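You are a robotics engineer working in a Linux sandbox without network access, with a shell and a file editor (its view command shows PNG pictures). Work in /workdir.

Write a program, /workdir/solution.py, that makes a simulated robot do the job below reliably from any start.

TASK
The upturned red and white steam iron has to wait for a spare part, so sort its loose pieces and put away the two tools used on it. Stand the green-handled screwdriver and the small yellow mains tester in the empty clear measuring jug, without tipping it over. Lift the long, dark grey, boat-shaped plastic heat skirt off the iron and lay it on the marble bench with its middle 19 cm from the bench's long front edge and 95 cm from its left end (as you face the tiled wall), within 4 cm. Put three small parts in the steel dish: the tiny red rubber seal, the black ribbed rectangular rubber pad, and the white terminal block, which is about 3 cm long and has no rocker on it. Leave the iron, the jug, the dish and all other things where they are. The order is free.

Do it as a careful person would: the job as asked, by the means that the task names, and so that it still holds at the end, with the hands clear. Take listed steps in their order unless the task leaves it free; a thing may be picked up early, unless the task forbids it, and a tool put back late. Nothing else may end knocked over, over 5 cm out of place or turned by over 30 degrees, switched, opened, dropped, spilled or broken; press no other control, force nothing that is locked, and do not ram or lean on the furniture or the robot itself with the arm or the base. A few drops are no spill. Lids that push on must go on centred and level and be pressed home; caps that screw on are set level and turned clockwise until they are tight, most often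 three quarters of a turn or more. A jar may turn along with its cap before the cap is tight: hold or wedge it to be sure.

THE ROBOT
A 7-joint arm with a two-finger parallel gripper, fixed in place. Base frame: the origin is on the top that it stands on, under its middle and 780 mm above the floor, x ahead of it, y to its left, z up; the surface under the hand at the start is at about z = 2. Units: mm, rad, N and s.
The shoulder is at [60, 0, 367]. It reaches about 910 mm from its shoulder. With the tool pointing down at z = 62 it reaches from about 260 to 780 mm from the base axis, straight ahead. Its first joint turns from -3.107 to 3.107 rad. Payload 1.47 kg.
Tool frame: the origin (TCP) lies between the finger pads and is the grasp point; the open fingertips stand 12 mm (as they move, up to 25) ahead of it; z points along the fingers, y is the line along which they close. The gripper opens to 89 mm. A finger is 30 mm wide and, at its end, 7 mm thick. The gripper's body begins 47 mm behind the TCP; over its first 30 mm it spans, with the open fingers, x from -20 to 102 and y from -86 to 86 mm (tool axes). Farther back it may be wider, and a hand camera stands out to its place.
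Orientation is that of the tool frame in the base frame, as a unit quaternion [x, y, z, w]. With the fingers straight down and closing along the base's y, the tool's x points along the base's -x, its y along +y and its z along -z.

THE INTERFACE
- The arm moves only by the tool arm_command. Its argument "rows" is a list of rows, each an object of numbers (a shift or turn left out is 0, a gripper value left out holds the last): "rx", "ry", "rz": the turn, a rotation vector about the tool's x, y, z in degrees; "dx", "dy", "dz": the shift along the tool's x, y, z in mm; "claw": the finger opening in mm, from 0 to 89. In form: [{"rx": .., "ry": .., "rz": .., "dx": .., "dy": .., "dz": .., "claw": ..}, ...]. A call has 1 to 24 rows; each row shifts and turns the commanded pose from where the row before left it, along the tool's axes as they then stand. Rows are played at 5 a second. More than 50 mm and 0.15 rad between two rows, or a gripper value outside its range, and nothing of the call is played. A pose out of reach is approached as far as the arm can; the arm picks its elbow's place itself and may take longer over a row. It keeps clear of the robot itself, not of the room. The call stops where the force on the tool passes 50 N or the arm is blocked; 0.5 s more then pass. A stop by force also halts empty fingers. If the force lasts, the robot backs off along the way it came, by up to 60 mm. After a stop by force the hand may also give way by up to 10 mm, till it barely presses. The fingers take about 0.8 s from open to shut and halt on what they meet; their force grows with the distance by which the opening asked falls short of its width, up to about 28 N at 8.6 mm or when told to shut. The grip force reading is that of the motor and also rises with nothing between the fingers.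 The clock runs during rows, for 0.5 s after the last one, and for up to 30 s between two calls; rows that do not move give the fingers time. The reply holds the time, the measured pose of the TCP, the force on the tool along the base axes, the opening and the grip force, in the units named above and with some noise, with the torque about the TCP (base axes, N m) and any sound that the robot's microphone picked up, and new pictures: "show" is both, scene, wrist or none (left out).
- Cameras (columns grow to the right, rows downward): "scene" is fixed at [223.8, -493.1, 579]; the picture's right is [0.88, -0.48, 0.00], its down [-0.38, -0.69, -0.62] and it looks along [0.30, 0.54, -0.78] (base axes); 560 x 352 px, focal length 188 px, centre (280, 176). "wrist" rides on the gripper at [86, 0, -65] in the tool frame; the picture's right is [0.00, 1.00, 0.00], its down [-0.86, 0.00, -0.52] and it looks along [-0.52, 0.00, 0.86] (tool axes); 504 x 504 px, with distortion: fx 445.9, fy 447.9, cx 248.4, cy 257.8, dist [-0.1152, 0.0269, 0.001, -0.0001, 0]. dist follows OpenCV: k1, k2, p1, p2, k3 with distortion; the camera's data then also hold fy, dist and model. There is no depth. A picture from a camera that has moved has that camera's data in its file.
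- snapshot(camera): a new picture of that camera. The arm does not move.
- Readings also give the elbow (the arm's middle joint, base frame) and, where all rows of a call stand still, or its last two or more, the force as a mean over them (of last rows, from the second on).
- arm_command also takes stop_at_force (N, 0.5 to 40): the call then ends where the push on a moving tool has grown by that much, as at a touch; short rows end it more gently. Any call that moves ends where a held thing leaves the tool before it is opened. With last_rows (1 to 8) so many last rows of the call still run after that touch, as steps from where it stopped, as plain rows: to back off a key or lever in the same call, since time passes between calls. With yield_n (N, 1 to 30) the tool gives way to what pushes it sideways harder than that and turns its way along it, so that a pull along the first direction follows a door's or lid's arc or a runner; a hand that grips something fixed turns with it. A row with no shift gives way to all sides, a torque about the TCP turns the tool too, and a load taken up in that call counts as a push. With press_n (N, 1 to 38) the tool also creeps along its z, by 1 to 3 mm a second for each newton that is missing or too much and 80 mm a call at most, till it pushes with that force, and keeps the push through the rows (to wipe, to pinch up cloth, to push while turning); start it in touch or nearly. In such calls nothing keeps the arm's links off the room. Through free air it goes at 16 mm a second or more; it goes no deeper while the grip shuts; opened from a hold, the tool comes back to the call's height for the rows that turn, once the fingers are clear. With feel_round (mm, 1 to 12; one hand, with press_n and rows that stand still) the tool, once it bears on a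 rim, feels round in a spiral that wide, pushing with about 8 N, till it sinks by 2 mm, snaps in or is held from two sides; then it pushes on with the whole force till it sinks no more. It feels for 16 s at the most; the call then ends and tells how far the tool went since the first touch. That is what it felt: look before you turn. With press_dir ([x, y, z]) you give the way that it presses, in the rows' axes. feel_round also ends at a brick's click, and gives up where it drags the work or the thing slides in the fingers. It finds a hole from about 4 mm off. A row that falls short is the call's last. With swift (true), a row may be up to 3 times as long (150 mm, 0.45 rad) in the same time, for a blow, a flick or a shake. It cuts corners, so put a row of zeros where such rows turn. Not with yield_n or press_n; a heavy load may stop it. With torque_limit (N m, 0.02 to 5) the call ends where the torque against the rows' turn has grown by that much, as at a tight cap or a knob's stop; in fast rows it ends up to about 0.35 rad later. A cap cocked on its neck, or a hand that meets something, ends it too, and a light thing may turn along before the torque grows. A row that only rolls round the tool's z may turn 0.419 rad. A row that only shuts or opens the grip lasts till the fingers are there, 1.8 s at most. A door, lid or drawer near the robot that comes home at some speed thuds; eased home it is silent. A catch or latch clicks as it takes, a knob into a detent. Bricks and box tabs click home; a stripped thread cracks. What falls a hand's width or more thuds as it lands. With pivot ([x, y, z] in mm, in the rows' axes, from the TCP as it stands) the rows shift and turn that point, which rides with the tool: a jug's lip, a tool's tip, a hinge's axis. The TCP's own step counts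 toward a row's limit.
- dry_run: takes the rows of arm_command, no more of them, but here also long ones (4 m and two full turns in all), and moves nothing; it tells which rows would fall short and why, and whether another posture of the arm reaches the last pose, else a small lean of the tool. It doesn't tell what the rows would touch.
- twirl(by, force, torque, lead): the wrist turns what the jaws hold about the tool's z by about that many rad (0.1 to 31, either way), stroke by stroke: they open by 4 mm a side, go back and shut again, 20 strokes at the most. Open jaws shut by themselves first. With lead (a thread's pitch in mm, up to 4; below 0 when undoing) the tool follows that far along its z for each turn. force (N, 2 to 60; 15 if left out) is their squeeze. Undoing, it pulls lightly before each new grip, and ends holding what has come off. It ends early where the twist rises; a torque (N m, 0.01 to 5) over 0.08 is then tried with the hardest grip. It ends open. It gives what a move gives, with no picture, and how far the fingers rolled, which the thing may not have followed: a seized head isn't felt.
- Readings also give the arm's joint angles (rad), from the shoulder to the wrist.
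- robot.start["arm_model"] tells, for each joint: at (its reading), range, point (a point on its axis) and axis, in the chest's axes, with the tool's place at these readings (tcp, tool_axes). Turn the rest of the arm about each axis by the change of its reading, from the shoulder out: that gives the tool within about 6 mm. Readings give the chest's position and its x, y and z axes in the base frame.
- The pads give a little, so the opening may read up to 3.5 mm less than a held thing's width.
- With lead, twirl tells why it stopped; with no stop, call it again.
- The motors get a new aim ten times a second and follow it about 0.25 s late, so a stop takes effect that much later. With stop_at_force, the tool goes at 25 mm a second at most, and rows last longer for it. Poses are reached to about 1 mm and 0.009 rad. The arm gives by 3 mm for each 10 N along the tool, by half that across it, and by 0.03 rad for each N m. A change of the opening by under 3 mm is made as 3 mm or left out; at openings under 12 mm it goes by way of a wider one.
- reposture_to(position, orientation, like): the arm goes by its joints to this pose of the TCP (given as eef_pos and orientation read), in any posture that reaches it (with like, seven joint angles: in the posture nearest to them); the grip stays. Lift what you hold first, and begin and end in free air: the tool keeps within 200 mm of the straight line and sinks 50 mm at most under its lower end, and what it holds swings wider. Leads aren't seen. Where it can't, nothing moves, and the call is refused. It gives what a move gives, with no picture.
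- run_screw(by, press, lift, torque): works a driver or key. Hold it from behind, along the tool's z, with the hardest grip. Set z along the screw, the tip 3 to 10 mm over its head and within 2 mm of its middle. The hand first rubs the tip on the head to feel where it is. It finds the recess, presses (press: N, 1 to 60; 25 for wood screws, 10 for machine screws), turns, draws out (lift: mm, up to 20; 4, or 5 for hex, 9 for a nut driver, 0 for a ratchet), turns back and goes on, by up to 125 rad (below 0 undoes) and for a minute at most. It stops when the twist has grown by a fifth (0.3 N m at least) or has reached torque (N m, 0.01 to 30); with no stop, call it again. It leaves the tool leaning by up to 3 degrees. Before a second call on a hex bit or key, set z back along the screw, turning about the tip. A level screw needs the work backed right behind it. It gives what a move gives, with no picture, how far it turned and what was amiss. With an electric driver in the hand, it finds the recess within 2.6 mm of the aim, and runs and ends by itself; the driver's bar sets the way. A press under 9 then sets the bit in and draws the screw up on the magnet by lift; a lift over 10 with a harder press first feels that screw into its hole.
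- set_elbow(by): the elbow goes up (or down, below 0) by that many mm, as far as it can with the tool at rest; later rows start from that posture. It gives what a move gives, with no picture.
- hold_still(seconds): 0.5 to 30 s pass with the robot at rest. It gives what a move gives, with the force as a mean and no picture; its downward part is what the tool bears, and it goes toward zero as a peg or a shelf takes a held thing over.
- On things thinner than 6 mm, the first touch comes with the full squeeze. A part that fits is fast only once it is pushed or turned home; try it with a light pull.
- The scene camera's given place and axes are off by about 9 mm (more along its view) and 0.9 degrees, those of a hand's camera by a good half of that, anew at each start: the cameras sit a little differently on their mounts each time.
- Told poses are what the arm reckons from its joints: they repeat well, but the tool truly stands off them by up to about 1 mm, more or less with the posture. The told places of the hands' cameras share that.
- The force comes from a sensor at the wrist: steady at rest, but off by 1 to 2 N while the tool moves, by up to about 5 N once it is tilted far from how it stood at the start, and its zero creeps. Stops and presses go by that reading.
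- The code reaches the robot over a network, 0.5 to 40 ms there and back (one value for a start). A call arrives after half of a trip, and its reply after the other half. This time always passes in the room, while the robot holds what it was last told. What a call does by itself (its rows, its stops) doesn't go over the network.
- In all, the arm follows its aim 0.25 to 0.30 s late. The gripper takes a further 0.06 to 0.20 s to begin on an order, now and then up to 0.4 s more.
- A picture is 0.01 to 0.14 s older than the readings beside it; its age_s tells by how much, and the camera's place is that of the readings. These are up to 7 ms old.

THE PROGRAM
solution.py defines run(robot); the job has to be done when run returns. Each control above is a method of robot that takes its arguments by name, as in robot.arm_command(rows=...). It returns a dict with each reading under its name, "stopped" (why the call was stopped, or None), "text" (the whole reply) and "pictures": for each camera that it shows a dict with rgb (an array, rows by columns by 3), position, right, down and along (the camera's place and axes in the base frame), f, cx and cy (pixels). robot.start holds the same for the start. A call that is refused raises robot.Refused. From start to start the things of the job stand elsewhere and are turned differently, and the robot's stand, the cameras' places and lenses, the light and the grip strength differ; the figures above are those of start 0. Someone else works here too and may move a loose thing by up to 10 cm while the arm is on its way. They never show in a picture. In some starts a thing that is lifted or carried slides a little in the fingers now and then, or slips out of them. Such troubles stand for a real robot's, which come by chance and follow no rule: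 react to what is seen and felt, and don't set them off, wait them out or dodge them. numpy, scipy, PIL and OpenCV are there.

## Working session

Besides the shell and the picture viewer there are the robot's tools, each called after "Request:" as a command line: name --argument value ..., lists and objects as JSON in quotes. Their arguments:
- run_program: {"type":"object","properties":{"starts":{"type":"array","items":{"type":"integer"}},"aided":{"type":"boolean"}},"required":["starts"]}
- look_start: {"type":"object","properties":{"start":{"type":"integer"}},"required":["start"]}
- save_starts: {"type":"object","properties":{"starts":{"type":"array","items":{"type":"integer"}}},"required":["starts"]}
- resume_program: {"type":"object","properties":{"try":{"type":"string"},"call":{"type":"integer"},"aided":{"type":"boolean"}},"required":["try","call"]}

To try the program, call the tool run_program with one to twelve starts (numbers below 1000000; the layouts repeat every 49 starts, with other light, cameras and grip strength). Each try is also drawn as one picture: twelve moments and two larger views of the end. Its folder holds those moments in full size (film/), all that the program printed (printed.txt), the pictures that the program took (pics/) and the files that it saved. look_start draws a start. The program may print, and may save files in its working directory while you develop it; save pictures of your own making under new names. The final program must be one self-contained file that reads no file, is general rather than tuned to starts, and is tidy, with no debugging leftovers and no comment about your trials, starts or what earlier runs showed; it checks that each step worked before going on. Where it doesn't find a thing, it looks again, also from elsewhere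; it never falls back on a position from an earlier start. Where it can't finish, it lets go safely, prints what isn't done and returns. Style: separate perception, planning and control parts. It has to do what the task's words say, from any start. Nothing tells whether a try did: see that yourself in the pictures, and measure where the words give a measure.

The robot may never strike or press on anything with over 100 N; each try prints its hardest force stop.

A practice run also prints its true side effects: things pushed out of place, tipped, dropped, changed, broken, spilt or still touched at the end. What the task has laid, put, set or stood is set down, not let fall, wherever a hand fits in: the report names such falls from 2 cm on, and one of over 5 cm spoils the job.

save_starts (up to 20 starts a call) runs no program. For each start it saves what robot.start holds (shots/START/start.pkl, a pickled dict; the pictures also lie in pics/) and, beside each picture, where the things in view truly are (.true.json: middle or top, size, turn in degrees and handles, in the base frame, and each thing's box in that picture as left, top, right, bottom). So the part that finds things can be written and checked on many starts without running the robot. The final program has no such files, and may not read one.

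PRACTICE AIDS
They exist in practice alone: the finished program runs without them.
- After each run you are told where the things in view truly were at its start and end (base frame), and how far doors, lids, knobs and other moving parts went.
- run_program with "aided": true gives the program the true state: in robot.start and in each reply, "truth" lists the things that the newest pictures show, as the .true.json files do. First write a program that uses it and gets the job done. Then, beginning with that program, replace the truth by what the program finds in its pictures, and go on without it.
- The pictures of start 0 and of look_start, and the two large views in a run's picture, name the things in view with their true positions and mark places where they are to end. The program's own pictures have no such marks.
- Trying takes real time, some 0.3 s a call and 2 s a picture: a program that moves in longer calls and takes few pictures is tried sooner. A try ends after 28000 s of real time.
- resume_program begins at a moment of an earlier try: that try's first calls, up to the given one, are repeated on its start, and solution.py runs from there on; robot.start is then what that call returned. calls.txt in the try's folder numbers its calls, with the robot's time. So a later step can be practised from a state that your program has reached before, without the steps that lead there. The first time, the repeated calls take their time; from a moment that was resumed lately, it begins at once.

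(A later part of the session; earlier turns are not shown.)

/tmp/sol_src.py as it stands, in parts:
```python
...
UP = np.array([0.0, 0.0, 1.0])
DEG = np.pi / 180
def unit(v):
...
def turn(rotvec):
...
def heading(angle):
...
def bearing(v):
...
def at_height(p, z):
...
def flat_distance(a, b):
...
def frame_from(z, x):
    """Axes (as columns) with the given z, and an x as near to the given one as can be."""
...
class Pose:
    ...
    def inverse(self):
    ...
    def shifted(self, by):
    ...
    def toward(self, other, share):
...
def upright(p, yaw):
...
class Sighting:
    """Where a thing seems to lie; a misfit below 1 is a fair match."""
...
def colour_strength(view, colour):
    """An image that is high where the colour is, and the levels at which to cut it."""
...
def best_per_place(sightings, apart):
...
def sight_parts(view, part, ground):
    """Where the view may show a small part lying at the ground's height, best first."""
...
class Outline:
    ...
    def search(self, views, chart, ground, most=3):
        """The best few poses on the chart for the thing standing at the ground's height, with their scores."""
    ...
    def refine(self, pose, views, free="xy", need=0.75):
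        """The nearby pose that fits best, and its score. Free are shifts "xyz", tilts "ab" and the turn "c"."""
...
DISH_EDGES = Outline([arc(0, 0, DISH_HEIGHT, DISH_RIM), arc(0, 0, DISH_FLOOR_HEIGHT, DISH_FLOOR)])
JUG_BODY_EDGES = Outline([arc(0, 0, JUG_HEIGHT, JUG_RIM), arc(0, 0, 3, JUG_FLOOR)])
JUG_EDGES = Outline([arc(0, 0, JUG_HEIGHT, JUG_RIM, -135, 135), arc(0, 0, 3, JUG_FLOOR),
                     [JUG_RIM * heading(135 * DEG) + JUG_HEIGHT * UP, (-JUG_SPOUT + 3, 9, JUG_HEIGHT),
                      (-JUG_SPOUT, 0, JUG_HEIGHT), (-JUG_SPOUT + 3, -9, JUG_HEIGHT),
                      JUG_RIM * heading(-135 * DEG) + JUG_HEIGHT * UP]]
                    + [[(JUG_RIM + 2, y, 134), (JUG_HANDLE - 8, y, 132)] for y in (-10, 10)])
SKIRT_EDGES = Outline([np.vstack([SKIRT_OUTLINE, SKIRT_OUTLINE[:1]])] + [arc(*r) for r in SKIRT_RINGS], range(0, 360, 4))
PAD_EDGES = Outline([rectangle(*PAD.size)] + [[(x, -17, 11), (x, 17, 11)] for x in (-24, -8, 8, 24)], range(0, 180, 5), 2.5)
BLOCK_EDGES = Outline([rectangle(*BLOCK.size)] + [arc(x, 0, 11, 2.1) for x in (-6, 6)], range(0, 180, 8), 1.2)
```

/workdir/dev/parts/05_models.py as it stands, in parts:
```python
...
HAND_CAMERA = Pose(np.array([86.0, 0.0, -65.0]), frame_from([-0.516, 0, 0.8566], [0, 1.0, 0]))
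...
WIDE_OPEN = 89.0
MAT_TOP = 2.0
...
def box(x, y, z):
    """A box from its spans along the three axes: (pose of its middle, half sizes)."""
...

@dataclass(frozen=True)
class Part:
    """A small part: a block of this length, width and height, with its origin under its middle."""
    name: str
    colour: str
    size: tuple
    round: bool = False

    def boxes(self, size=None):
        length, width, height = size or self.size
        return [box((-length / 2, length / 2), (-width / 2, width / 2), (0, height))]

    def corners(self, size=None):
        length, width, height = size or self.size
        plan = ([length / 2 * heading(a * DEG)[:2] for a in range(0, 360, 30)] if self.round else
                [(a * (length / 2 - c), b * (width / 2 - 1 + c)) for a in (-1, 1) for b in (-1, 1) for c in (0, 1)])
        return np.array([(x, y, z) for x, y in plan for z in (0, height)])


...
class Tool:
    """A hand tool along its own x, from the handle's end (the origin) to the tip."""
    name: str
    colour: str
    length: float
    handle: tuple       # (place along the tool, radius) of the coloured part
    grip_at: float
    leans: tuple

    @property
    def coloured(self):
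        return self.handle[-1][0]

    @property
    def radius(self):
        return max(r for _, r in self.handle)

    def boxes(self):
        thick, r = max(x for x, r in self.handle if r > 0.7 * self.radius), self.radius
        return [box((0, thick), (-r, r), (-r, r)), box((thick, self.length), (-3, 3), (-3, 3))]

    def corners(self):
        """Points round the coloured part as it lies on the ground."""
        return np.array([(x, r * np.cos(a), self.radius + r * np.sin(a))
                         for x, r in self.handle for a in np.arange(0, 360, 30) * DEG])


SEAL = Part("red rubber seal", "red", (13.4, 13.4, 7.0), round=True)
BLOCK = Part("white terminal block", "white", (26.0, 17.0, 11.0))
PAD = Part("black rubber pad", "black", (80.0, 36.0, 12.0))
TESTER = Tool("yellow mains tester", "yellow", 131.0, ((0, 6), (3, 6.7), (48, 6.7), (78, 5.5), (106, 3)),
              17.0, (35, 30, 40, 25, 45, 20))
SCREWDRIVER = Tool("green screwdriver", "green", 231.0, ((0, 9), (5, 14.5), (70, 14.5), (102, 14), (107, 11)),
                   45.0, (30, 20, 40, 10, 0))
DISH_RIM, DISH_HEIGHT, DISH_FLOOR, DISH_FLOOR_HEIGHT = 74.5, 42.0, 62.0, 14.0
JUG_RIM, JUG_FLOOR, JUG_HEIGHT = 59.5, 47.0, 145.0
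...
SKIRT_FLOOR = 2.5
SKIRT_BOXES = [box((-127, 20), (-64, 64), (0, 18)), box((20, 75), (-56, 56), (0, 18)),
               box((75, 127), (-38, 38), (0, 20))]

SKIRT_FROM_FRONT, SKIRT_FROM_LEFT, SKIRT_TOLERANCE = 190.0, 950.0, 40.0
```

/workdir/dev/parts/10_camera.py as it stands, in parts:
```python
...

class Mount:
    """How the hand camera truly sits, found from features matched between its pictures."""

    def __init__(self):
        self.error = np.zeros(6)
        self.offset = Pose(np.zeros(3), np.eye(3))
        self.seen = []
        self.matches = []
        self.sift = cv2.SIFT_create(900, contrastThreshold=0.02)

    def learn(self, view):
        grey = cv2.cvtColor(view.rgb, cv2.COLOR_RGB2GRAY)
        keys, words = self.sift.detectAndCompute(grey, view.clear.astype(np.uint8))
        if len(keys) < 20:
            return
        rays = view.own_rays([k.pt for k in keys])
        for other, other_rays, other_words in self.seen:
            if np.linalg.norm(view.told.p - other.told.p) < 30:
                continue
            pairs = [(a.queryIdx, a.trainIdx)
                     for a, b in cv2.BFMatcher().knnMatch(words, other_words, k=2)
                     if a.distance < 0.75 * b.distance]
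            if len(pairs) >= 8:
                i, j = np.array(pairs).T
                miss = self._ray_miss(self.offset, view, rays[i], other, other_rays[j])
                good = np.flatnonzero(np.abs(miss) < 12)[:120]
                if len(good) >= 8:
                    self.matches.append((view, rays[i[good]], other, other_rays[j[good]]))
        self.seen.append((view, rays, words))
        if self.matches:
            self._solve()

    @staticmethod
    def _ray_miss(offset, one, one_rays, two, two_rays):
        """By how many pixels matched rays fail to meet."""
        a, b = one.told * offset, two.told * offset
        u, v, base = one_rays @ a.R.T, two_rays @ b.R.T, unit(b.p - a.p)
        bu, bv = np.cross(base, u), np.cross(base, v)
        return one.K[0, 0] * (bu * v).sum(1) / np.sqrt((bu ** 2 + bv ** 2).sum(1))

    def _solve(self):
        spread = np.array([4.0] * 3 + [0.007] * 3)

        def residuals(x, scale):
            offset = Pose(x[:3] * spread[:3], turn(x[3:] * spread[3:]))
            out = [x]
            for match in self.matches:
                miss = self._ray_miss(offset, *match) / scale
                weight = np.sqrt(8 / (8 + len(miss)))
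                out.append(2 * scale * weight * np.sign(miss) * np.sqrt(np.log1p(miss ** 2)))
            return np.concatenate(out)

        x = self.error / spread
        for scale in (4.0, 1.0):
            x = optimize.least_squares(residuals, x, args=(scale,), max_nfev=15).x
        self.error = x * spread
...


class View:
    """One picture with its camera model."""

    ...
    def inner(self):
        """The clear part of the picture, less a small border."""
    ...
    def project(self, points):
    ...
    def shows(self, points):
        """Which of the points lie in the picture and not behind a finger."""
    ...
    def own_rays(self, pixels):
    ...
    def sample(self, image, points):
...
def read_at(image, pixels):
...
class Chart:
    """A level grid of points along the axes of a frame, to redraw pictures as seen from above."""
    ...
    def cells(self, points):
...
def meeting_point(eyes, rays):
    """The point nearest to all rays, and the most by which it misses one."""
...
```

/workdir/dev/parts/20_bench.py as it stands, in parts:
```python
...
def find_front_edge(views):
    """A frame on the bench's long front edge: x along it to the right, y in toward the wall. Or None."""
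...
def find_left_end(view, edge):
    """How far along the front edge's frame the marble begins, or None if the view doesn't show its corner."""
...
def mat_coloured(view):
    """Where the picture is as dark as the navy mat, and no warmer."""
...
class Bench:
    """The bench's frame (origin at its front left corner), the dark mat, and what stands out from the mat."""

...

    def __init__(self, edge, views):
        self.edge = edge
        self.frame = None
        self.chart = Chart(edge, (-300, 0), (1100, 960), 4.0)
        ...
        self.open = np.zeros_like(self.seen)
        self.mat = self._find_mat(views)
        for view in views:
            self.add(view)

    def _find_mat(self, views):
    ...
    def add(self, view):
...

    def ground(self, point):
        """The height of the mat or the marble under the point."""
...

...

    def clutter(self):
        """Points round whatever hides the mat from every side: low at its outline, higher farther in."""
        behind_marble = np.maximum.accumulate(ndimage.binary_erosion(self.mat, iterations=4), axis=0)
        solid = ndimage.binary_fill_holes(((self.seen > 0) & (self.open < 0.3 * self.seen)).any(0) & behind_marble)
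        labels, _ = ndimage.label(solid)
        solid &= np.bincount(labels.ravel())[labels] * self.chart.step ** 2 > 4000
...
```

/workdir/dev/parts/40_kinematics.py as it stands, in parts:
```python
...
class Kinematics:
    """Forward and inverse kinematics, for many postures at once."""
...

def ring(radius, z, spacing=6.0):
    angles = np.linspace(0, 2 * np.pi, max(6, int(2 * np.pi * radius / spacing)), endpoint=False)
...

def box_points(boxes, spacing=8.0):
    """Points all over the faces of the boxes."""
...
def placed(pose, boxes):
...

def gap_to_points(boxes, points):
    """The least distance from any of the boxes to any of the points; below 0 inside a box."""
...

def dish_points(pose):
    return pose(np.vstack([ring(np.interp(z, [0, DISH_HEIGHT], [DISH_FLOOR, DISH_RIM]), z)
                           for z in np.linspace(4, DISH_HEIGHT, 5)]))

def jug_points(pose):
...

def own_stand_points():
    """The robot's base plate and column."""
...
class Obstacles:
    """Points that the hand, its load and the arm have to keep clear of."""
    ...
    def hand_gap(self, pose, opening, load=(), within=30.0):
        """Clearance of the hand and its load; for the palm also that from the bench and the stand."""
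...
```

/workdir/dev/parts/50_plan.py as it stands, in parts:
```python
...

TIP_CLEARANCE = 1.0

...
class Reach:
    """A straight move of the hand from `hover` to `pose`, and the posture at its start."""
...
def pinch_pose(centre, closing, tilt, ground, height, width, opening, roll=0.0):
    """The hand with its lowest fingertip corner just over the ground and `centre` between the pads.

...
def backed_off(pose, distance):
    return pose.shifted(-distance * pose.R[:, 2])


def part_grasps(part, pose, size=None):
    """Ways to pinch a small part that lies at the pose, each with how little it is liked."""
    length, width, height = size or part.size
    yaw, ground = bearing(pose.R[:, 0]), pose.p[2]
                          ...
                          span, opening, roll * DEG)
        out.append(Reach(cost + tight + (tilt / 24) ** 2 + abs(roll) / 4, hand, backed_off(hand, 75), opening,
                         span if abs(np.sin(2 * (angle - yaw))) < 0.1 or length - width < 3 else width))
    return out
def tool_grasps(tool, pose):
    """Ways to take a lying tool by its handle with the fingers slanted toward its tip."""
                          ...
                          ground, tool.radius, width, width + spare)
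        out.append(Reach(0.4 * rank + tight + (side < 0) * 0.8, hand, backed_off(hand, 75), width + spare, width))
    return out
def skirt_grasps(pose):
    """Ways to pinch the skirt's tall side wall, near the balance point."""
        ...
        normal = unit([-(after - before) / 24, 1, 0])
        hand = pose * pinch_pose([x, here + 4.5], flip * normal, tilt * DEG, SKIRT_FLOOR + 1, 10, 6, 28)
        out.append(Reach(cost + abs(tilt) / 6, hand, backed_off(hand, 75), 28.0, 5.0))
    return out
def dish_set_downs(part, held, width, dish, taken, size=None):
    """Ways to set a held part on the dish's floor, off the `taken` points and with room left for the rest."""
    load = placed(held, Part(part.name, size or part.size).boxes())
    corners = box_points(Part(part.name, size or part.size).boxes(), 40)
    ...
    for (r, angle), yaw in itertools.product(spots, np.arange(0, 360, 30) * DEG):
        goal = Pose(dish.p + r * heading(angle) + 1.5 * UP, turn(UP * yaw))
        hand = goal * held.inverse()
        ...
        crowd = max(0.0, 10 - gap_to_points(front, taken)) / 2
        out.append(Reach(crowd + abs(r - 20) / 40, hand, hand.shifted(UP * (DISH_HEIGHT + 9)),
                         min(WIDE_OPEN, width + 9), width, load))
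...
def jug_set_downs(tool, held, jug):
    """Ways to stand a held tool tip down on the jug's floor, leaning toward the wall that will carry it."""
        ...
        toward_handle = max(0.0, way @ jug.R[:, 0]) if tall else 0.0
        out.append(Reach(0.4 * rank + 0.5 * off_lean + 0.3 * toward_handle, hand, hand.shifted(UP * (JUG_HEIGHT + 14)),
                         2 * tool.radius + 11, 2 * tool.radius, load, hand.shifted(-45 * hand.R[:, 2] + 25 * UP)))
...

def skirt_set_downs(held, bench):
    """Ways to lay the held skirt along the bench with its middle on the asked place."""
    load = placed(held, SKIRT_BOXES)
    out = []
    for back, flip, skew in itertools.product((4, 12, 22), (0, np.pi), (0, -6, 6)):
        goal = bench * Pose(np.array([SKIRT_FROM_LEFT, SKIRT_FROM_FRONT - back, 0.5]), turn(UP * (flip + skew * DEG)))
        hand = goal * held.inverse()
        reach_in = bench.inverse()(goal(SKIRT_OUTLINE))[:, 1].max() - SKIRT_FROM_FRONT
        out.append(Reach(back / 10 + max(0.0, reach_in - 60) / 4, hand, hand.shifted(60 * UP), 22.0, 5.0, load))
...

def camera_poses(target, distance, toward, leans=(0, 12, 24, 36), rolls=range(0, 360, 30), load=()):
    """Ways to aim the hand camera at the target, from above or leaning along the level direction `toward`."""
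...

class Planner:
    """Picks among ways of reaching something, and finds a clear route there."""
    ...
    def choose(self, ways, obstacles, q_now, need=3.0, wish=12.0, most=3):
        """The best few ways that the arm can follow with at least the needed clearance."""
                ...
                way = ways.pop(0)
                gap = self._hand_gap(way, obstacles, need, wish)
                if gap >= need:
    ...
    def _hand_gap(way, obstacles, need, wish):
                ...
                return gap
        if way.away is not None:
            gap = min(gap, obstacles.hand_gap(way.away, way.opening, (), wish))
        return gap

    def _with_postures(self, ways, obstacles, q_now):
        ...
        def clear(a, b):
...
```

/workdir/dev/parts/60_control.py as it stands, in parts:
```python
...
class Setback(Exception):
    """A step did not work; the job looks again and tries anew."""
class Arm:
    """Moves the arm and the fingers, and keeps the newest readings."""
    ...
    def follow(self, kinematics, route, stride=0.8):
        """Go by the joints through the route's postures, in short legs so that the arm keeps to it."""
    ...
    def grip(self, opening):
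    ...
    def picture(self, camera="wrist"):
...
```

```bash
cd /workdir/dev; python3 - <<'EOF'
# ---------------- models
p='parts/05_models.py';s=open(p).read()
s=s.replace('''    round: bool = False

''','''    round: bool = False
    look_from = 270.0

    @property
    def middle(self):
        return self.size[2] / 2 * UP

''')
s=s.replace('''    leans: tuple

''','''    leans: tuple
    look_from = 330.0

    @property
    def middle(self):
        return np.array([0.35 * self.length, 0, 0])

''')
s=s.replace('''    def boxes(self):
        thick''','''    def boxes(self, size=None):
        thick''')
s=s.replace('''SEAL = Part(''','''@dataclass(frozen=True)
class Body:
    """A larger thing, with its origin under its middle."""
    name: str
    height: float
    radius: float
    look_from: float
    shape: tuple

    @property
    def middle(self):
        return 0.7 * self.height * UP

    def boxes(self, size=None):
        return [box(*spans) for spans in self.shape]


SEAL = Part(''')
a=s.index('SKIRT_BOXES = ');b=s.index('SKIRT_FROM_FRONT, ')
s=s[:a]+'''
DISH = Body("steel dish", DISH_HEIGHT, DISH_RIM, 290.0, ())
JUG = Body("measuring jug", JUG_HEIGHT, JUG_RIM, 310.0, ())
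SKIRT = Body("heat skirt", 18.0, 128.0, 350.0,
             (((-127, 20), (-64, 64), (0, 18)), ((20, 75), (-56, 56), (0, 18)), ((75, 127), (-38, 38), (0, 20))))

PARTS, TOOLS = (PAD, BLOCK, SEAL), (TESTER, SCREWDRIVER)
WORK_DEPTH = 900.0      # the hand goes no farther than this from the front edge toward the wall
'''+s[b:]
open(p,'w').write(s)

# ---------------- mount, vectorised
p='parts/10_camera.py';s=open(p).read()
a=s.index('class Mount');b=s.index('class View')
s=s[:a]+'''class Mount:
    """How the hand camera truly sits, found from features matched between its pictures."""

    SPREAD = np.array([4.0] * 3 + [0.007] * 3)

    def __init__(self):
        self.error = np.zeros(6)
        self.offset = Pose(np.zeros(3), np.eye(3))
        self.seen = []
        self.matches = []
        self.sift = cv2.SIFT_create(900, contrastThreshold=0.02)

    def learn(self, view):
        grey = cv2.cvtColor(view.rgb, cv2.COLOR_RGB2GRAY)
        keys, words = self.sift.detectAndCompute(grey, view.inner.astype(np.uint8))
        if len(keys) < 20:
            return
        rays = view.own_rays([k.pt for k in keys])
        known = len(self.matches)
        for other, other_rays, other_words in self.seen:
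            if np.linalg.norm(view.told.p - other.p) < 30:
                continue
            pairs = [(a.queryIdx, a.trainIdx)
                     for a, b in cv2.BFMatcher().knnMatch(words, other_words, k=2)
                     if a.distance < 0.75 * b.distance]
            if len(pairs) >= 8:
                i, j = np.array(pairs).T
                step = view.told.inverse() * other
                miss = self._ray_miss(self.offset, step.p, step.R, rays[i], other_rays[j])
                good = np.flatnonzero(np.abs(miss) < 0.027)[:80]
                if len(good) >= 8:
                    self.matches += [(step.p, step.R, rays[i[k]], other_rays[j[k]], 8 / (8 + len(good))) for k in good]
        self.seen.append((view.told, rays, words))
        if len(self.matches) > known:
            self._solve(view.K[0, 0])

    @staticmethod
    def _ray_miss(offset, shift, rotation, first, second):
        """By what angle matched rays fail to meet, where the told camera has moved so between them."""
        u, v = first @ offset.R.T, (rotation @ (second @ offset.R.T)[..., None])[..., 0]
        base = unit(shift + rotation @ offset.p - offset.p)
        bu, bv = np.cross(base, u), np.cross(base, v)
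        return (bu * v).sum(1) / np.sqrt((bu ** 2 + bv ** 2).sum(1))

    def _solve(self, focal):
        *matches, weight = (np.array(column) for column in zip(*self.matches))

        def offset(x):
            return Pose(x[:3] * self.SPREAD[:3], turn(x[3:] * self.SPREAD[3:]))

        def residuals(x, scale):
            miss = focal * self._ray_miss(offset(x), *matches) / scale
            return np.concatenate([x, 2 * scale * np.sign(miss) * np.sqrt(weight * np.log1p(miss ** 2))])

        for scale in (4.0, 1.0):
            self.error = optimize.least_squares(residuals, self.error, args=(scale,), max_nfev=15).x
        self.offset = offset(self.error)


'''+s[b:]
open(p,'w').write(s)

# ---------------- bench
p='parts/20_bench.py';s=open(p).read()
s=s.replace('''        self.mat = self._find_mat(views)
''','''        self.mat = self._find_mat(views)
        self.behind_marble = np.maximum.accumulate(ndimage.binary_erosion(self.mat, iterations=4), axis=0)
''')
s=s.replace('''        behind_marble = np.maximum.accumulate(ndimage.binary_erosion(self.mat, iterations=4), axis=0)
        solid = ndimage.binary_fill_holes(((self.seen > 0) & (self.open < 0.3 * self.seen)).any(0) & behind_marble)
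''','''        solid = ((self.seen > 0) & (self.open < 0.3 * self.seen)).any(0)
        solid = ndimage.binary_fill_holes(solid & self.behind_marble)
''')
a=s.index('    def ground(self');b=s.index('    def clutter')
s=s[:a]+'''    def _within(self, region, point):
        return bool(read_at(region.astype(np.float32), self.chart.cells([point]))[0] > 0.5)

    def ground(self, point):
        """The height of the mat or the marble under the point."""
        return MAT_TOP * self._within(self.mat, point)

    def on_marble(self, point):
        return -15 < self.edge.inverse()(point)[1] < 480 and not self._within(self.behind_marble, point)

'''+s[b:]
s=s.replace('''"""The bench's frame (origin at its front left corner), the dark mat, and what stands out from the mat."""''','''"""The bench's front edge and left corner, the dark mat, and what stands out from the mat."""''')
s=s.replace("self.frame = None","self.corner = None")
open(p,'w').write(s)

# ---------------- kinematics
p='parts/40_kinematics.py';s=open(p).read()
a=s.index('def ring(');b=s.index('def gap_to_points')
shapes=s[a:b];s=s[:a]+s[b:]
a=s.index('def dish_points');b=s.index('def own_stand_points')
shapes+=s[a:b];s=s[:a]+s[b:]
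open(p,'w').write(s)
shapes=shapes.replace('''ring(np.interp(z, [0, DISH_HEIGHT], [DISH_FLOOR, DISH_RIM]), z)
                           for z in np.linspace(4, DISH_HEIGHT, 5)]''','''ring(np.interp(z, [DISH_FLOOR_HEIGHT, DISH_HEIGHT], [DISH_FLOOR + 2, DISH_RIM]), z)
                           for z in np.linspace(4, DISH_HEIGHT, 6)]''')
p='parts/05_models.py';s=open(p).read()+shapes
open(p,'w').write(s)
EOF
cat > parts/35_scene.py <<'EOF'
# ======================================================================================
# Perception: the scene as a whole
# ======================================================================================

EDGES = {DISH: (DISH_EDGES, 0.45), JUG: (JUG_BODY_EDGES, 0.3), SKIRT: (SKIRT_EDGES, 0.38),
         PAD: (PAD_EDGES, 0.42), BLOCK: (BLOCK_EDGES, 0.45)}
SKIRT_HEIGHTS = (150.0, 1.0, 120.0, 180.0, 80.0, 40.0)


def is_dark(view, points):
    shown = view.shows(points)
    return shown.any() and np.percentile(view.sample(view.light, points)[shown], 35) < 125


def colour_share(view, colour, points):
    """The share of the visible points that have the colour."""
    strength, levels = colour_strength(view, colour)
    shown = view.shows(points)
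    return float(np.mean(view.sample(strength, points)[shown] > levels[0])) if shown.sum() > 3 else 0.0


class Scene:
    """Where the things of the job were last seen, and how to find them in new views."""

    def __init__(self):
        self.bench = None
        self.places = {}
        self.in_dish = {}
        self.iron = np.empty((0, 3))

    def note(self, thing, sighting):
        self.places[thing] = sighting
        if thing is SKIRT and sighting.pose.p[2] > 100 and not len(self.iron):
            self.iron = sighting.pose(box_points([box((-140, 135), (-75, 75), (30 - sighting.pose.p[2], -9))], 14))

    # ---- rough leads from wide views

    def leads(self, thing, views):
        """Places where the views suggest the thing, most likely first."""
        if isinstance(thing, Body):
            chart = Chart(self.bench.edge, (-150, 0), (1000, WORK_DEPTH), 3.0)
            return [Sighting(pose, 1 - score) for score, pose in self._search(thing, views, chart)[:3]]
        found = [s for view in views for s in self._silhouettes(thing, view)]
        leads = []
        for sighting in best_per_place(found, 25):
            centre = sighting.pose(thing.middle)
            agreeing = sum(1.2 - s.misfit for s in found if flat_distance(s.pose(thing.middle), centre) < 25)
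            leads.append((agreeing / np.sqrt(1 + sum(view.shows(centre) for view in views)), sighting))
        return [sighting for _, sighting in sorted(leads, key=lambda lead: -lead[0])[:3]]

    def _silhouettes(self, thing, view):
        found = (sight_tools if thing in TOOLS else sight_parts)(view, thing, MAT_TOP / 2)
        out = []
        for sighting in found:
            centre = sighting.pose(thing.middle)
            if thing in TOOLS or self._lies_free(view, thing, centre):
                eye, rise = view.pose.p, self.bench.ground(centre) - MAT_TOP / 2
                out.append(replace(sighting, pose=sighting.pose.shifted((eye - centre) * rise / (eye - centre)[2])))
        return out

    def _lies_free(self, view, part, centre):
        """Whether a small thing seen there is on the mat or the marble, and not on something else."""
        if any(flat_distance(centre, self.places[v].pose.p) < 0.75 * v.radius for v in (DISH, JUG) if v in self.places):
            return False
        around = ring(0.6 * part.size[0] + 7, 0, 3) + at_height(centre, MAT_TOP)
        return self.bench.on_marble(centre) or view.sample(mat_coloured(view), around).mean() > 0.4

    def _search(self, thing, views, chart):
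        outline, _ = EDGES[thing]
        heights = SKIRT_HEIGHTS if thing is SKIRT else (MAT_TOP,)
        found = [hit for z in heights for hit in outline.search(views, chart, z, most=4)]
        if thing is JUG and DISH in self.places:
            found = [hit for hit in found if flat_distance(hit[1].p, self.places[DISH].pose.p) > 110]
        if thing is SKIRT:
            found = [hit for hit in found if any(is_dark(view, hit[1](ring(40, 3))) for view in views)]
        return sorted(found, key=lambda hit: -hit[0])

    # ---- exact places from close views

    def sight(self, thing, views, near):
        """The thing as close views taken round the point `near` show it, or None."""
        if not isinstance(thing, Body):
            found = [s for view in views for s in self._silhouettes(thing, view)]
            found = [s for s in found if s.misfit < 0.8]
            if found or thing not in EDGES:
                return min(found, key=lambda s: s.misfit, default=None)
        outline, least = EDGES[thing]
        if thing in PARTS:
            hits = outline.search(views, Chart.around(near, 150, 0.8 if thing is BLOCK else 1.2), MAT_TOP / 2)
            hits = [(0, Pose(at_height(pose.p, self.bench.ground(pose.p)), pose.R)) for _, pose in hits
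                    if self._lies_free(views[0], thing, pose.p)]
        else:
            hits = self._search(thing, views, Chart.around(near, 150 + outline.radius, 2.5))
        free = {DISH: "xy", JUG: "xy", SKIRT: "xyzabc"}.get(thing, "xyc")
        score, pose = max((outline.refine(pose, views, free) for _, pose in hits[:2]), key=lambda hit: hit[0],
                          default=(0, None))
        if score < least:
            return None
        if thing is JUG:
            pose = max((upright(pose.p, a * DEG) for a in range(0, 360, 6)), key=lambda p: JUG_EDGES.score(p, views))
            pose = JUG_EDGES.refine(pose, views, "xyc")[1]
        return Sighting(pose, 1 - score, getattr(thing, "size", None))

    def follow_up(self, thing, view):
        """The thing as a view from the hovering hand shows it, if it is still about where it was."""
        old = self.places[thing]
        centre = old.pose(thing.middle)
        if not isinstance(thing, Body):
            for sighting in self._silhouettes(thing, view):
                if flat_distance(sighting.pose(thing.middle), centre) < 14:
                    return sighting
        if thing in EDGES:
            outline, least = (JUG_EDGES, EDGES[JUG][1]) if thing is JUG else EDGES[thing]
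            score, pose = outline.refine(old.pose, [view], "xy" if thing in (DISH, JUG) else "xyc", need=0.25)
            return replace(old, pose=pose) if score > 0.7 * least and flat_distance(pose.p, old.pose.p) < 10 else None
        axis = np.linspace(0.1, 0.9, 20)[:, None] * [thing.coloured, 0, 0] if thing in TOOLS else ring(4, 7, 2)
        return old if colour_share(view, thing.colour, old.pose(axis)) > 0.8 else None

    def shows_well(self, thing, view):
        return view.shows(self.places[thing].pose(EDGES[thing][0].points)).mean() > 0.45

    # ---- checks of the result

    def part_in_dish(self, part, views):
        """The part as it lies in the dish, or None if the views don't show it there."""
        floor = self.places[DISH].pose.p + DISH_FLOOR_HEIGHT * UP
        found = [s for view in views for z in (0, 12) for s in sight_parts(view, part, floor[2] + z)]
        if part in EDGES and not found:
            outline, least = EDGES[part]
            hits = outline.search(views, Chart.around(floor, DISH_RIM + 10, 0.8), floor[2])
            hits = [outline.refine(pose, views, "xyc") for _, pose in hits]
            found = [Sighting(pose, 1 - score, part.size) for score, pose in hits if score > 0.85 * least]
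        found = [s for s in found if flat_distance(s.pose.p, floor) < DISH_RIM - 0.4 * part.size[1]]
        return min(found, key=lambda s: s.misfit, default=None)

    def tool_in_jug(self, tool, views):
        """Where the middle of the tool's handle is, if the views show it standing in the jug."""
        jug = self.places[JUG].pose.p
        rays = []
        for view in views:
            strength, levels = colour_strength(view, tool.colour)
            space = view.project(np.vstack([ring(JUG_FLOOR, 0), ring(JUG_RIM, JUG_HEIGHT),
                                            ring(0.5 * tool.length, tool.length)]) + jug)
            inside = np.zeros(view.clear.shape, np.uint8)
            cv2.fillConvexPoly(inside, cv2.convexHull(space[space[:, 0] > -1e3].astype(np.int32)), 1)
            rows, cols = np.nonzero(ndimage.binary_opening((strength > levels[0]) & (inside > 0) & view.clear))
            if len(rows) > 80:
                rays.append((view.pose.p, view.rays([(cols.mean(), rows.mean())])[0]))
        if len(rays) < 2:
            return None
        point, miss = meeting_point(*zip(*rays))
        expected = tool.length - 0.45 * tool.coloured
        stands = point[2] > 0.45 * expected and flat_distance(point, jug) < JUG_RIM + 0.2 * expected * (tool is SCREWDRIVER)
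        return point if stands and miss < 15 else None

    def skirt_error(self):
        """How far the skirt's middle lies from the asked place on the bench."""
        middle = self.bench.corner.inverse()(self.places[SKIRT].pose.p)
        return float(np.linalg.norm(middle - (SKIRT_FROM_LEFT, SKIRT_FROM_FRONT, 0)))

    # ---- what the hand has to keep clear of

    def dish_contents(self):
        at = self.places[DISH].pose.p
        return np.vstack([np.empty((0, 3))] + [s.pose(box_points(part.boxes(s.size), 5)) + at
                                               for part, s in self.in_dish.items()])

    def clouds(self, without=None, guessed=True):
        """Points on everything known but one thing; `guessed` includes the clutter, whose height is not measured."""
        if self.bench is None:
            return [np.vstack([ring(radius, 220, 30) for radius in range(220, 1000, 30)])]
        shapes = {thing: dish_points(s.pose) if thing is DISH else jug_points(s.pose) if thing is JUG
                  else s.pose(box_points(thing.boxes(s.size), 5)) for thing, s in self.places.items()}
        clutter = self.bench.clutter()
        for thing, points in shapes.items():
            if thing in (DISH, JUG):
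                clutter = clutter[np.hypot(*(clutter - self.places[thing].pose.p).T[:2]) > thing.radius + 30]
            elif points[:, 2].max() < 60:
                clutter = clutter[spatial.cKDTree(points[:, :2]).query(clutter[:, :2])[0] > 9]
        if not guessed:
            clutter = clutter[clutter[:, 2] > 50]
        wall = self.bench.edge([(x, WORK_DEPTH, z) for x in range(-300, 1000, 30) for z in range(0, 800, 30)])
        return [clutter, wall, self.iron] + [points for thing, points in shapes.items() if thing is not without]


EOF
python3 - <<'EOF'
p='/workdir/dev/parts/50_plan.py';s=open(p).read()
s=s.replace("TIP_CLEARANCE = 1.0","TIP_CLEARANCE = -0.3     # the closed fingertips just brush the ground, for the deepest grip on flat things")
s=s.replace('''"""The hand with its lowest fingertip corner just over the ground and''','''"""The hand with its lowest fingertip corner at the ground and''')
s=s.replace('''    return pose.shifted(-distance * pose.R[:, 2])
''','''    return pose.shifted(-distance * pose.R[:, 2])


def grasp(cost, hand, opening, width, lift=55.0):
    return Reach(cost, hand, backed_off(hand, 80), opening, width, away=hand.shifted(lift * UP))
''')
s=s.replace('''        out.append(Reach(cost + tight + (tilt / 24) ** 2 + abs(roll) / 4, hand, backed_off(hand, 75), opening,
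                         span if abs(np.sin(2 * (angle - yaw))) < 0.1 or length - width < 3 else width))''','''        square = abs(np.sin(2 * (angle - yaw))) < 0.1 or length - width < 3
        out.append(grasp(cost + tight + (tilt / 24) ** 2 + abs(roll) / 4, hand, opening, span if square else width))''')
s=s.replace("out.append(Reach(0.4 * rank + tight + (side < 0) * 0.8, hand, backed_off(hand, 75), width + spare, width))","out.append(grasp(0.4 * rank + tight, hand, width + spare, width))")
s=s.replace("SKIRT_FLOOR + 1, 10, 6, 28)","SKIRT_FLOOR + 1.3, 10, 6, 28)")
s=s.replace("out.append(Reach(cost + abs(tilt) / 6, hand, backed_off(hand, 75), 28.0, 5.0))","out.append(grasp(cost + abs(tilt) / 6, hand, 28.0, 5.0, lift=40.0))")
s=s.replace("Part(part.name, size or part.size).boxes()","part.boxes(size)")
s=s.replace("goal = Pose(dish.p + r * heading(angle) + 1.5 * UP, turn(UP * yaw))","goal = upright(dish.p + r * heading(angle) + (DISH_FLOOR_HEIGHT + 1) * UP, yaw)")
s=s.replace("hand.shifted(UP * (DISH_HEIGHT + 9))","hand.shifted(UP * (DISH_HEIGHT - DISH_FLOOR_HEIGHT + 18))")
s=s.replace("hand.shifted(UP * (JUG_HEIGHT + 14))","hand.shifted(UP * (JUG_HEIGHT + 20))")
s=s.replace("load = placed(held, SKIRT_BOXES)","load = placed(held, SKIRT.boxes())")
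s=s.replace("goal = bench * Pose(np.array([SKIRT_FROM_LEFT, SKIRT_FROM_FRONT - back, 0.5]), turn(UP * (flip + skew * DEG)))","goal = corner * upright((SKIRT_FROM_LEFT, SKIRT_FROM_FRONT - back, 0.5), flip + skew * DEG)")
s=s.replace("def skirt_set_downs(held, bench)","def skirt_set_downs(held, corner)").replace("reach_in = bench.inverse()","reach_in = corner.inverse()")
a=s.index('def camera_poses');b=s.index('class Planner')
s=s[:a]+'''def camera_way(cost, eye, target, right):
    hand = Pose(eye, frame_from(target - eye, right)) * HAND_CAMERA.inverse()
    return Reach(cost, hand, hand, WIDE_OPEN)


def close_views(target, distance, shoulder, sway):
    """Ways to aim the hand camera at the target from above, swayed to one side by that many degrees."""
    outward = unit(at_height(target - shoulder, 0))
    out = []
    for (cost, lean), roll in itertools.product(((0, 6), (0.3, 15), (0.5, -6), (1.2, 24), (1.5, -16), (2.5, 33), (4, 42)),
                                                range(-180, 180, 30)):
        along = unit(np.tan(lean * DEG) * outward + np.tan(sway * DEG) * np.cross(UP, outward) - UP)
        out.append(camera_way(cost + abs(roll) / 180, target - distance * along, target,
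                              heading(bearing(outward) + (roll - 90) * DEG)))
    return out


def wide_view(shoulder, azimuth, radius, lean, roll):
    """The hand camera high over the bench, at that bearing and radius from the shoulder."""
    eye = at_height(shoulder + radius * heading(azimuth * DEG), 580)
    along = np.tan(lean * DEG) * heading(azimuth * DEG) - UP
    return camera_way(0.0, eye, eye + along, heading((azimuth + roll - 90) * DEG))


def corner_views(edge, shoulder, distance, swing):
    """Ways to look from in front of the bench at its front edge, that far to the left of the robot."""
    target = edge([-distance, 50, 0])
    out = []
    for extra, radius, roll in itertools.product((0, 12, 24, 36), (430, 380), (0, -25, 25, -50, 50)):
        eye = at_height(shoulder + radius * heading(bearing(edge.R[:, 0]) - (swing - extra) * DEG), 560)
        right = heading(bearing(target - eye) + (roll - 90) * DEG)
        out.append(camera_way(extra / 12 + abs(roll) / 40, eye, target, right))
    return out


'''+s[b:]
s=s.replace('''        if way.away is not None:
            gap = min(gap, obstacles.hand_gap(way.away, way.opening, (), wish))
        return gap
''','''        for share in (0.4, 1.0) if way.away is not None else ():
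            gap = min(gap, obstacles.hand_gap(way.pose.toward(way.away, share), way.opening, (), wish))
        return gap
''')
s=s.replace("_hand_gap(way","hand_gap(way").replace("def hand_gap(way, obstacles, need, wish):","def hand_gap(way, obstacles, need, wish=12.0):")
open(p,'w').write(s)
EOF
cat > parts/70_job.py <<'EOF'
# ======================================================================================
# The job
# ======================================================================================

@dataclass
class Hold:
    """What the hand holds, how it sits in the hand, and the grasp that took it."""
    thing: object
    pose: Pose
    size: tuple
    width: float
    taken_by: Reach

    @property
    def load(self):
        return placed(self.pose, self.thing.boxes(self.size))


class Job:
    ATTEMPTS = 4

    def __init__(self, robot):
        self.arm = Arm(robot)
        self.kinematics = Kinematics(robot.start)
        self.planner = Planner(self.kinematics)
        self.mount = Mount()
        self.scene = Scene()
        self.hold = None
        self.lost_at = {}
        self.leads = {}
        self.done = set()
        self.surveys = 0

    # ---- moving

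    def obstacles(self, without=None, guessed=True):
        return Obstacles(self.scene.clouds(without, guessed))

    def check_hold(self):
        if self.hold and self.arm.opening < 0.55 * self.hold.width:
            hold, self.hold = self.hold, None
            self.lost_at[hold.thing] = at_height((self.arm.pose * hold.pose)(hold.thing.middle), 10)
            raise Setback(f"the {hold.thing.name} slipped from the fingers")

    def glide(self, goal, speed=120.0, guard=None):
        stop = self.arm.glide(goal, speed, guard)
        self.check_hold()
        return stop

    def travel(self, choices, obstacles):
        """Go to the hovering pose of the first of the chosen ways that has a clear route."""
        for way in choices:
            route = self.planner.route(self.arm.q, way.q, obstacles, self.arm.opening, self.hold.load if self.hold else ())
            stop = self.arm.follow(self.kinematics, route) if route else REFUSED
            self.check_hold()
            if stop is None:
                return way
            if stop != REFUSED:
                raise Setback(f"the arm was stopped on its way: {stop}")
        raise Setback("no clear way there")

    def feel_down(self, way, beyond, guarded, force=4.0):
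        """Go from the hovering pose toward the way's end, feeling for a touch; gives how far short it stopped."""
        down = unit(way.pose.p - way.hover.p)
        if guarded < np.linalg.norm(way.pose.p - way.hover.p):
            self.glide(way.pose.shifted(-guarded * down))
        else:
            self.glide(way.hover)
        for goal, speed in ((-8, 25.0), (-8, 25.0), (beyond, 12.0)):
            if (way.pose.p - self.arm.pose.p) @ down + goal > 1.5 and (goal == -8 or not blocked):
                blocked = self.glide(way.pose.shifted(goal * down), speed, force)
        return float((way.pose.p - self.arm.pose.p) @ down)

    def rise(self, height):
        if self.arm.pose.p[2] < height - 10:
            self.glide(self.arm.pose.shifted(UP * (height - self.arm.pose.p[2])), 80.0)

    # ---- looking

    def view(self):
        view = View(self.arm.picture(), self.mount, self.arm.opening)
        if self.hold is None and len(self.mount.seen) < 20:
            self.mount.learn(view)
        if self.scene.bench and self.hold is None:
            self.scene.bench.add(view)
        return view

    def look(self, ways):
        """A view from the best of the camera poses, as a list that is empty if none can be reached."""
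        if self.hold:
            ways = [replace(way, opening=self.hold.width, load=self.hold.load) for way in ways]
        obstacles = self.obstacles()
        try:
            self.travel(self.planner.choose(ways, obstacles, self.arm.q, need=20, wish=40, most=4), obstacles)
        except NoWay:
            return []
        if self.hold is None and self.arm.opening < WIDE_OPEN - 5:
            self.arm.grip(WIDE_OPEN)
        return [self.view()]

    def look_at(self, target, distance, sways):
        return [view for sway in sways for view in self.look(close_views(target, distance, self.kinematics.shoulder, sway))]

    def survey(self):
        """Look the bench over from high up, each time from other places, and note where things seem to be."""
        shoulder, shift = self.kinematics.shoulder, (0, 11, -9, 5)[self.surveys % 4]
        self.surveys += 1
        stops = ([(a + shift, 480, 10, r) for a, r in ((20, 0), (-5, 15), (-30, -15), (-55, 0), (-80, 0))]
                 + [(a + shift, 410, -10, r) for a, r in ((-55, 35), (-20, -35), (15, 35), (50, -35))]
                 + [(a + shift, 480, 10, r) for a, r in ((68, 0), (44, 20))])
        views, edge = [], self.scene.bench.edge if self.scene.bench else None
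        for stop in stops:
            way = wide_view(shoulder, *stop)
            if edge is None and len(views) >= 3:
                edge = find_front_edge(views)
            depth = edge.inverse()(way.pose(HAND_CAMERA.p))[1] if edge else 0.0
            if -130 < depth < WORK_DEPTH - 170 and (edge or stop[0] < 35):
                views += self.look([way])
        if self.scene.bench is None:
            edge = find_front_edge(views) if views else None
            if edge is None:
                raise Setback("the bench's front edge was not found")
            self.scene.bench = Bench(edge, views)
        for thing in (DISH, JUG, SKIRT) + PARTS + TOOLS:
            if thing not in self.done:
                self.leads[thing] = self.scene.leads(thing, views)
                if self.leads[thing] and thing not in self.scene.places and thing not in self.lost_at:
                    self.scene.places[thing] = self.leads[thing].pop(0)

    def measure_left_end(self):
        """Find the bench's left end in two views that agree."""
        bench, found = self.scene.bench, []
        for distance, swing in ((500, 115), (500, 135), (300, 110), (700, 130), (400, 95), (650, 110)):
            for view in self.look(corner_views(bench.edge, self.kinematics.shoulder, distance, swing)):
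                x = find_left_end(view, bench.edge)
                agreeing = [other for other in found if x is not None and abs(other - x) < 20]
                if agreeing:
                    bench.corner = bench.edge * upright((np.mean(agreeing + [x]), 0, 0), 0)
                    return
                found += [x] * (x is not None)
        if not found:
            raise Setback("the bench's left end was not found")
        bench.corner = bench.edge * upright((np.median(found), 0, 0), 0)

    def inspect(self, thing, near, sways=None):
        """Look closely round the point; notes the thing's place and gives the views if it is there."""
        views = self.look_at(near, thing.look_from, sways or ((-13, 13) if thing in (JUG, SKIRT) else (8,)))
        sighting = self.scene.sight(thing, views, near) if views else None
        if sighting:
            self.scene.note(thing, sighting)
            self.lost_at.pop(thing, None)
        return views if sighting else None

    def search_places(self, thing):
        """Points round which to look for the thing: where it last was, then ever more widely."""
        known = self.scene.places.get(thing)
        last = known.pose(thing.middle) if known else self.lost_at.get(thing)
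        if last is not None:
            yield last, None
            self.scene.places.pop(thing, None)
            self.lost_at[thing] = last
            yield last, (-20, 20)
            wide = self.look_at(last, 480, (-12, 12))
            self.leads[thing] = (self.scene.leads(thing, wide)[:2] if wide else []) + self.leads.get(thing, [])
        for fresh in (False, True):
            if fresh and self.hold is None:
                self.survey()
                if thing in self.scene.places:
                    self.leads[thing].insert(0, self.scene.places.pop(thing))
            while self.leads.get(thing):
                yield self.leads[thing].pop(0).pose(thing.middle), None
        if thing in PARTS:
            edge = self.scene.bench.edge
            for x, y in itertools.product(range(150, 900, 190), (130, 300, 450)):
                if 280 < flat_distance(edge([x, y, 0]), self.kinematics.shoulder) < 830:
                    yield edge([x, y, 0]), None

    def locate(self, thing):
        """Find the thing anew; gives the close views that show it, or None if it is already put away."""
        for count, (near, sways) in enumerate(self.search_places(thing)):
            views = self.inspect(thing, near, sways)
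            if views:
                return views
            if count == 0 and thing in PARTS + TOOLS and self.is_put_away(thing):
                return None
        raise Setback(f"the {thing.name} was not found")

    # ---- checking

    def look_into_dish(self, parts):
        """Which of the parts lie in the dish; also renews the places of the dish and its contents."""
        found, views = set(), self.locate(DISH)
        for sways in ((), (-18,), (24,)):
            views += self.look_at(self.scene.places[DISH].pose(DISH.middle), DISH.look_from - 50, sways)
            for part in set(parts) - found:
                sighting = self.scene.part_in_dish(part, views[-1:])
                if sighting:
                    found.add(part)
                    self.scene.places.pop(part, None)
                    self.scene.in_dish[part] = replace(sighting, pose=sighting.pose.shifted(-self.scene.places[DISH].pose.p))
            if found == set(parts):
                break
        return found

    def look_into_jug(self, tools):
        """Which of the tools stand in the jug."""
        views = self.locate(JUG)
        found = {tool for tool in tools if self.scene.tool_in_jug(tool, views) is not None}
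        if found != set(tools):
            views = self.look_at(self.scene.places[JUG].pose(JUG.middle), JUG.look_from + 90, (-26, 0, 26))
            found |= {tool for tool in tools for pair in itertools.combinations(views, 2)
                      if self.scene.tool_in_jug(tool, pair) is not None}
        for tool in found:
            if tool not in self.scene.places:
                self.scene.note(tool, Sighting(standing_anyhow(tool, self.scene.places[JUG].pose), 1.0))
        return found

    def is_put_away(self, thing):
        if thing in PARTS:
            return thing in self.look_into_dish([thing])
        if thing in TOOLS:
            return thing in self.look_into_jug([thing])
        self.locate(SKIRT)
        return self.scene.skirt_error() < 0.7 * SKIRT_TOLERANCE

    # ---- handling

    def set_downs(self, thing, held, width, size):
        places = self.scene.places
        if thing in PARTS:
            return dish_set_downs(thing, held, width, places[DISH].pose, self.scene.dish_contents(), size)
        if thing in TOOLS:
            return jug_set_downs(thing, held, places[JUG].pose)
        return skirt_set_downs(held, self.scene.bench.corner)

    def choose_grasps(self, thing):
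        """Grasps that are clear and leave a way to set the thing down, best first."""
        place = self.scene.places[thing]
        ways = (part_grasps(thing, place.pose, place.size) if thing in PARTS else
                tool_grasps(thing, place.pose) if thing in TOOLS else skirt_grasps(place.pose))
        for guessed, need in ((True, 2.5), (True, 0.5), (False, 0.5)):
            obstacles, good = self.obstacles(thing, guessed), []
            for way in self.planner.choose(ways, obstacles, self.arm.q, need, most=10):
                if len(good) < 3 or (thing in TOOLS and way.cost < good[0].cost):
                    set_downs = self.set_downs(thing, way.pose.inverse() * place.pose, way.width, place.size)
                    for set_down in self.planner.choose(set_downs, obstacles, way.q, need, most=1):
                        good = sorted(good + [replace(way, cost=way.cost + set_down.cost)], key=lambda w: w.cost)
            if good:
                return good, obstacles
        raise Setback(f"there is no clear way to take the {thing.name}")

    def pick_up(self, thing):
        planned = self.scene.places[thing]
        choices, obstacles = self.choose_grasps(thing)
        way = self.travel(choices, self.obstacles())
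        self.arm.grip(way.opening)
        seen = self.scene.follow_up(thing, self.view())
        if seen is None or seen.size != planned.size:
            raise Setback(f"the {thing.name} is not where it was")
        self.scene.note(thing, seen)
        change = correction(thing, planned.pose, seen.pose)
        way = replace(way, pose=change * way.pose, hover=change * way.hover, away=change * way.away)
        if self.planner.hand_gap(way, obstacles, -2.0) < -2.0:
            raise Setback(f"the {thing.name} has come too near to something")
        if self.feel_down(way, 0.0, 48.0) > 3.5:
            self.glide(way.hover)
            raise Setback(f"the fingers met something over the {thing.name}")
        self.arm.grip(0)
        if not max(2.0, way.width - 5.5) < self.arm.opening < way.width + 4:
            self.arm.grip(way.opening)
            self.glide(way.hover)
            raise Setback(f"the fingers did not close on the {thing.name}")
        centred = way.pose.shifted(way.pose.R[:, 1] * 0)
        self.hold = Hold(thing, way.pose.inverse() * change * planned.pose, planned.size, self.arm.opening, way)
        del self.scene.places[thing]
        self.glide(way.away, 70.0)

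    def release(self, way):
        """Open the fingers, note where the thing is left, and draw the hand back."""
        hold, self.hold = self.hold, None
        left = Sighting(self.arm.pose * hold.pose, 1.0, hold.size)
        self.scene.note(hold.thing, left)
        self.arm.grip(way.opening)
        self.arm.hold_still(0.5)
        self.glide(way.away or way.hover, 60.0)
        self.rise(way.hover.p[2] - 90 if hold.thing is TESTER else 0.0)

    def set_down(self):
        """Carry the held thing to its place and let go when it touches."""
        hold = self.hold
        vessel = DISH if hold.thing in PARTS else JUG if hold.thing in TOOLS else None
        met = []
        if vessel is JUG:
            self.find_again(JUG)
        for _ in range(4):
            obstacles = Obstacles(self.scene.clouds() + met)
            ways = self.set_downs(hold.thing, hold.pose, hold.width, hold.size)
            choices = (self.planner.choose(ways, obstacles, self.arm.q, most=4) or
                       self.planner.choose(ways, obstacles, self.arm.q, need=0.3, most=4))
            way = self.travel(choices, obstacles)
            if vessel and not self.is_still_there(vessel):
                self.find_again(vessel)
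                continue
            beyond, guarded, slack = {DISH: (4, 60, 9), JUG: (6, 200, 22), None: (3, 45, 14)}[vessel]
            if self.feel_down(way, beyond, guarded) < slack:
                return self.release(way)
            met.append(self.arm.pose(box_points(hold.load, 20)))
            self.glide(way.hover, 70.0)
            if vessel:
                self.find_again(vessel)
        raise Setback(f"the {hold.thing.name} could not be set down")

    def is_still_there(self, vessel):
        view = self.view()
        if not self.scene.shows_well(vessel, view):
            return True
        seen = self.scene.follow_up(vessel, view)
        return seen is not None and flat_distance(seen.pose.p, self.scene.places[vessel].pose.p) < 7

    def find_again(self, vessel):
        if not self.inspect(vessel, self.scene.places[vessel].pose(vessel.middle), (8,)):
            self.locate(vessel)

    def put_back(self):
        """Set a thing that cannot be put away down where it was taken from."""
        taken = self.hold.taken_by
        way = replace(taken, hover=taken.away, away=taken.hover, load=self.hold.load)
        obstacles = self.obstacles(guessed=False)
        self.travel(self.planner.choose([way], obstacles, self.arm.q, need=-10), obstacles)
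        self.feel_down(way, 1.0, 60.0)
        self.release(way)

    # ---- the sequence

    def put_away(self, thing):
        if self.scene.bench is None:
            self.survey()
        if thing is SKIRT and self.scene.bench.corner is None:
            self.measure_left_end()
        for body in (DISH, JUG):
            if body not in self.checked:
                self.locate(body)
                self.checked.add(body)
        if not self.locate(thing):
            return
        if thing is SKIRT and self.scene.skirt_error() < 0.7 * SKIRT_TOLERANCE:
            return
        self.pick_up(thing)
        self.set_down()
        if not self.is_put_away(thing):
            raise Setback(f"the {thing.name} is not seen in its place")

    def attempt(self, thing):
        for _ in range(self.ATTEMPTS):
            try:
                self.put_away(thing)
                self.done.add(thing)
                return
            except Setback as setback:
                print(f"{thing.name}: {setback}; trying again")
                self.recover()

    def recover(self):
        for step in (lambda: self.rise(90.0), lambda: self.hold and self.put_back()):
            try:
                step()
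            except Setback as setback:
                print(setback)

    def run(self):
        things = PARTS + TOOLS + (SKIRT,)
        self.checked = set()
        for _ in range(2):
            for thing in things:
                if thing not in self.done:
                    self.attempt(thing)
            if len(self.done) == len(things):
                break
        for thing in things:
            if thing not in self.done:
                print(f"NOT DONE: the {thing.name} is not in its place")


def run(robot):
    Job(robot).run()
EOF
```

```text
(no output)
```

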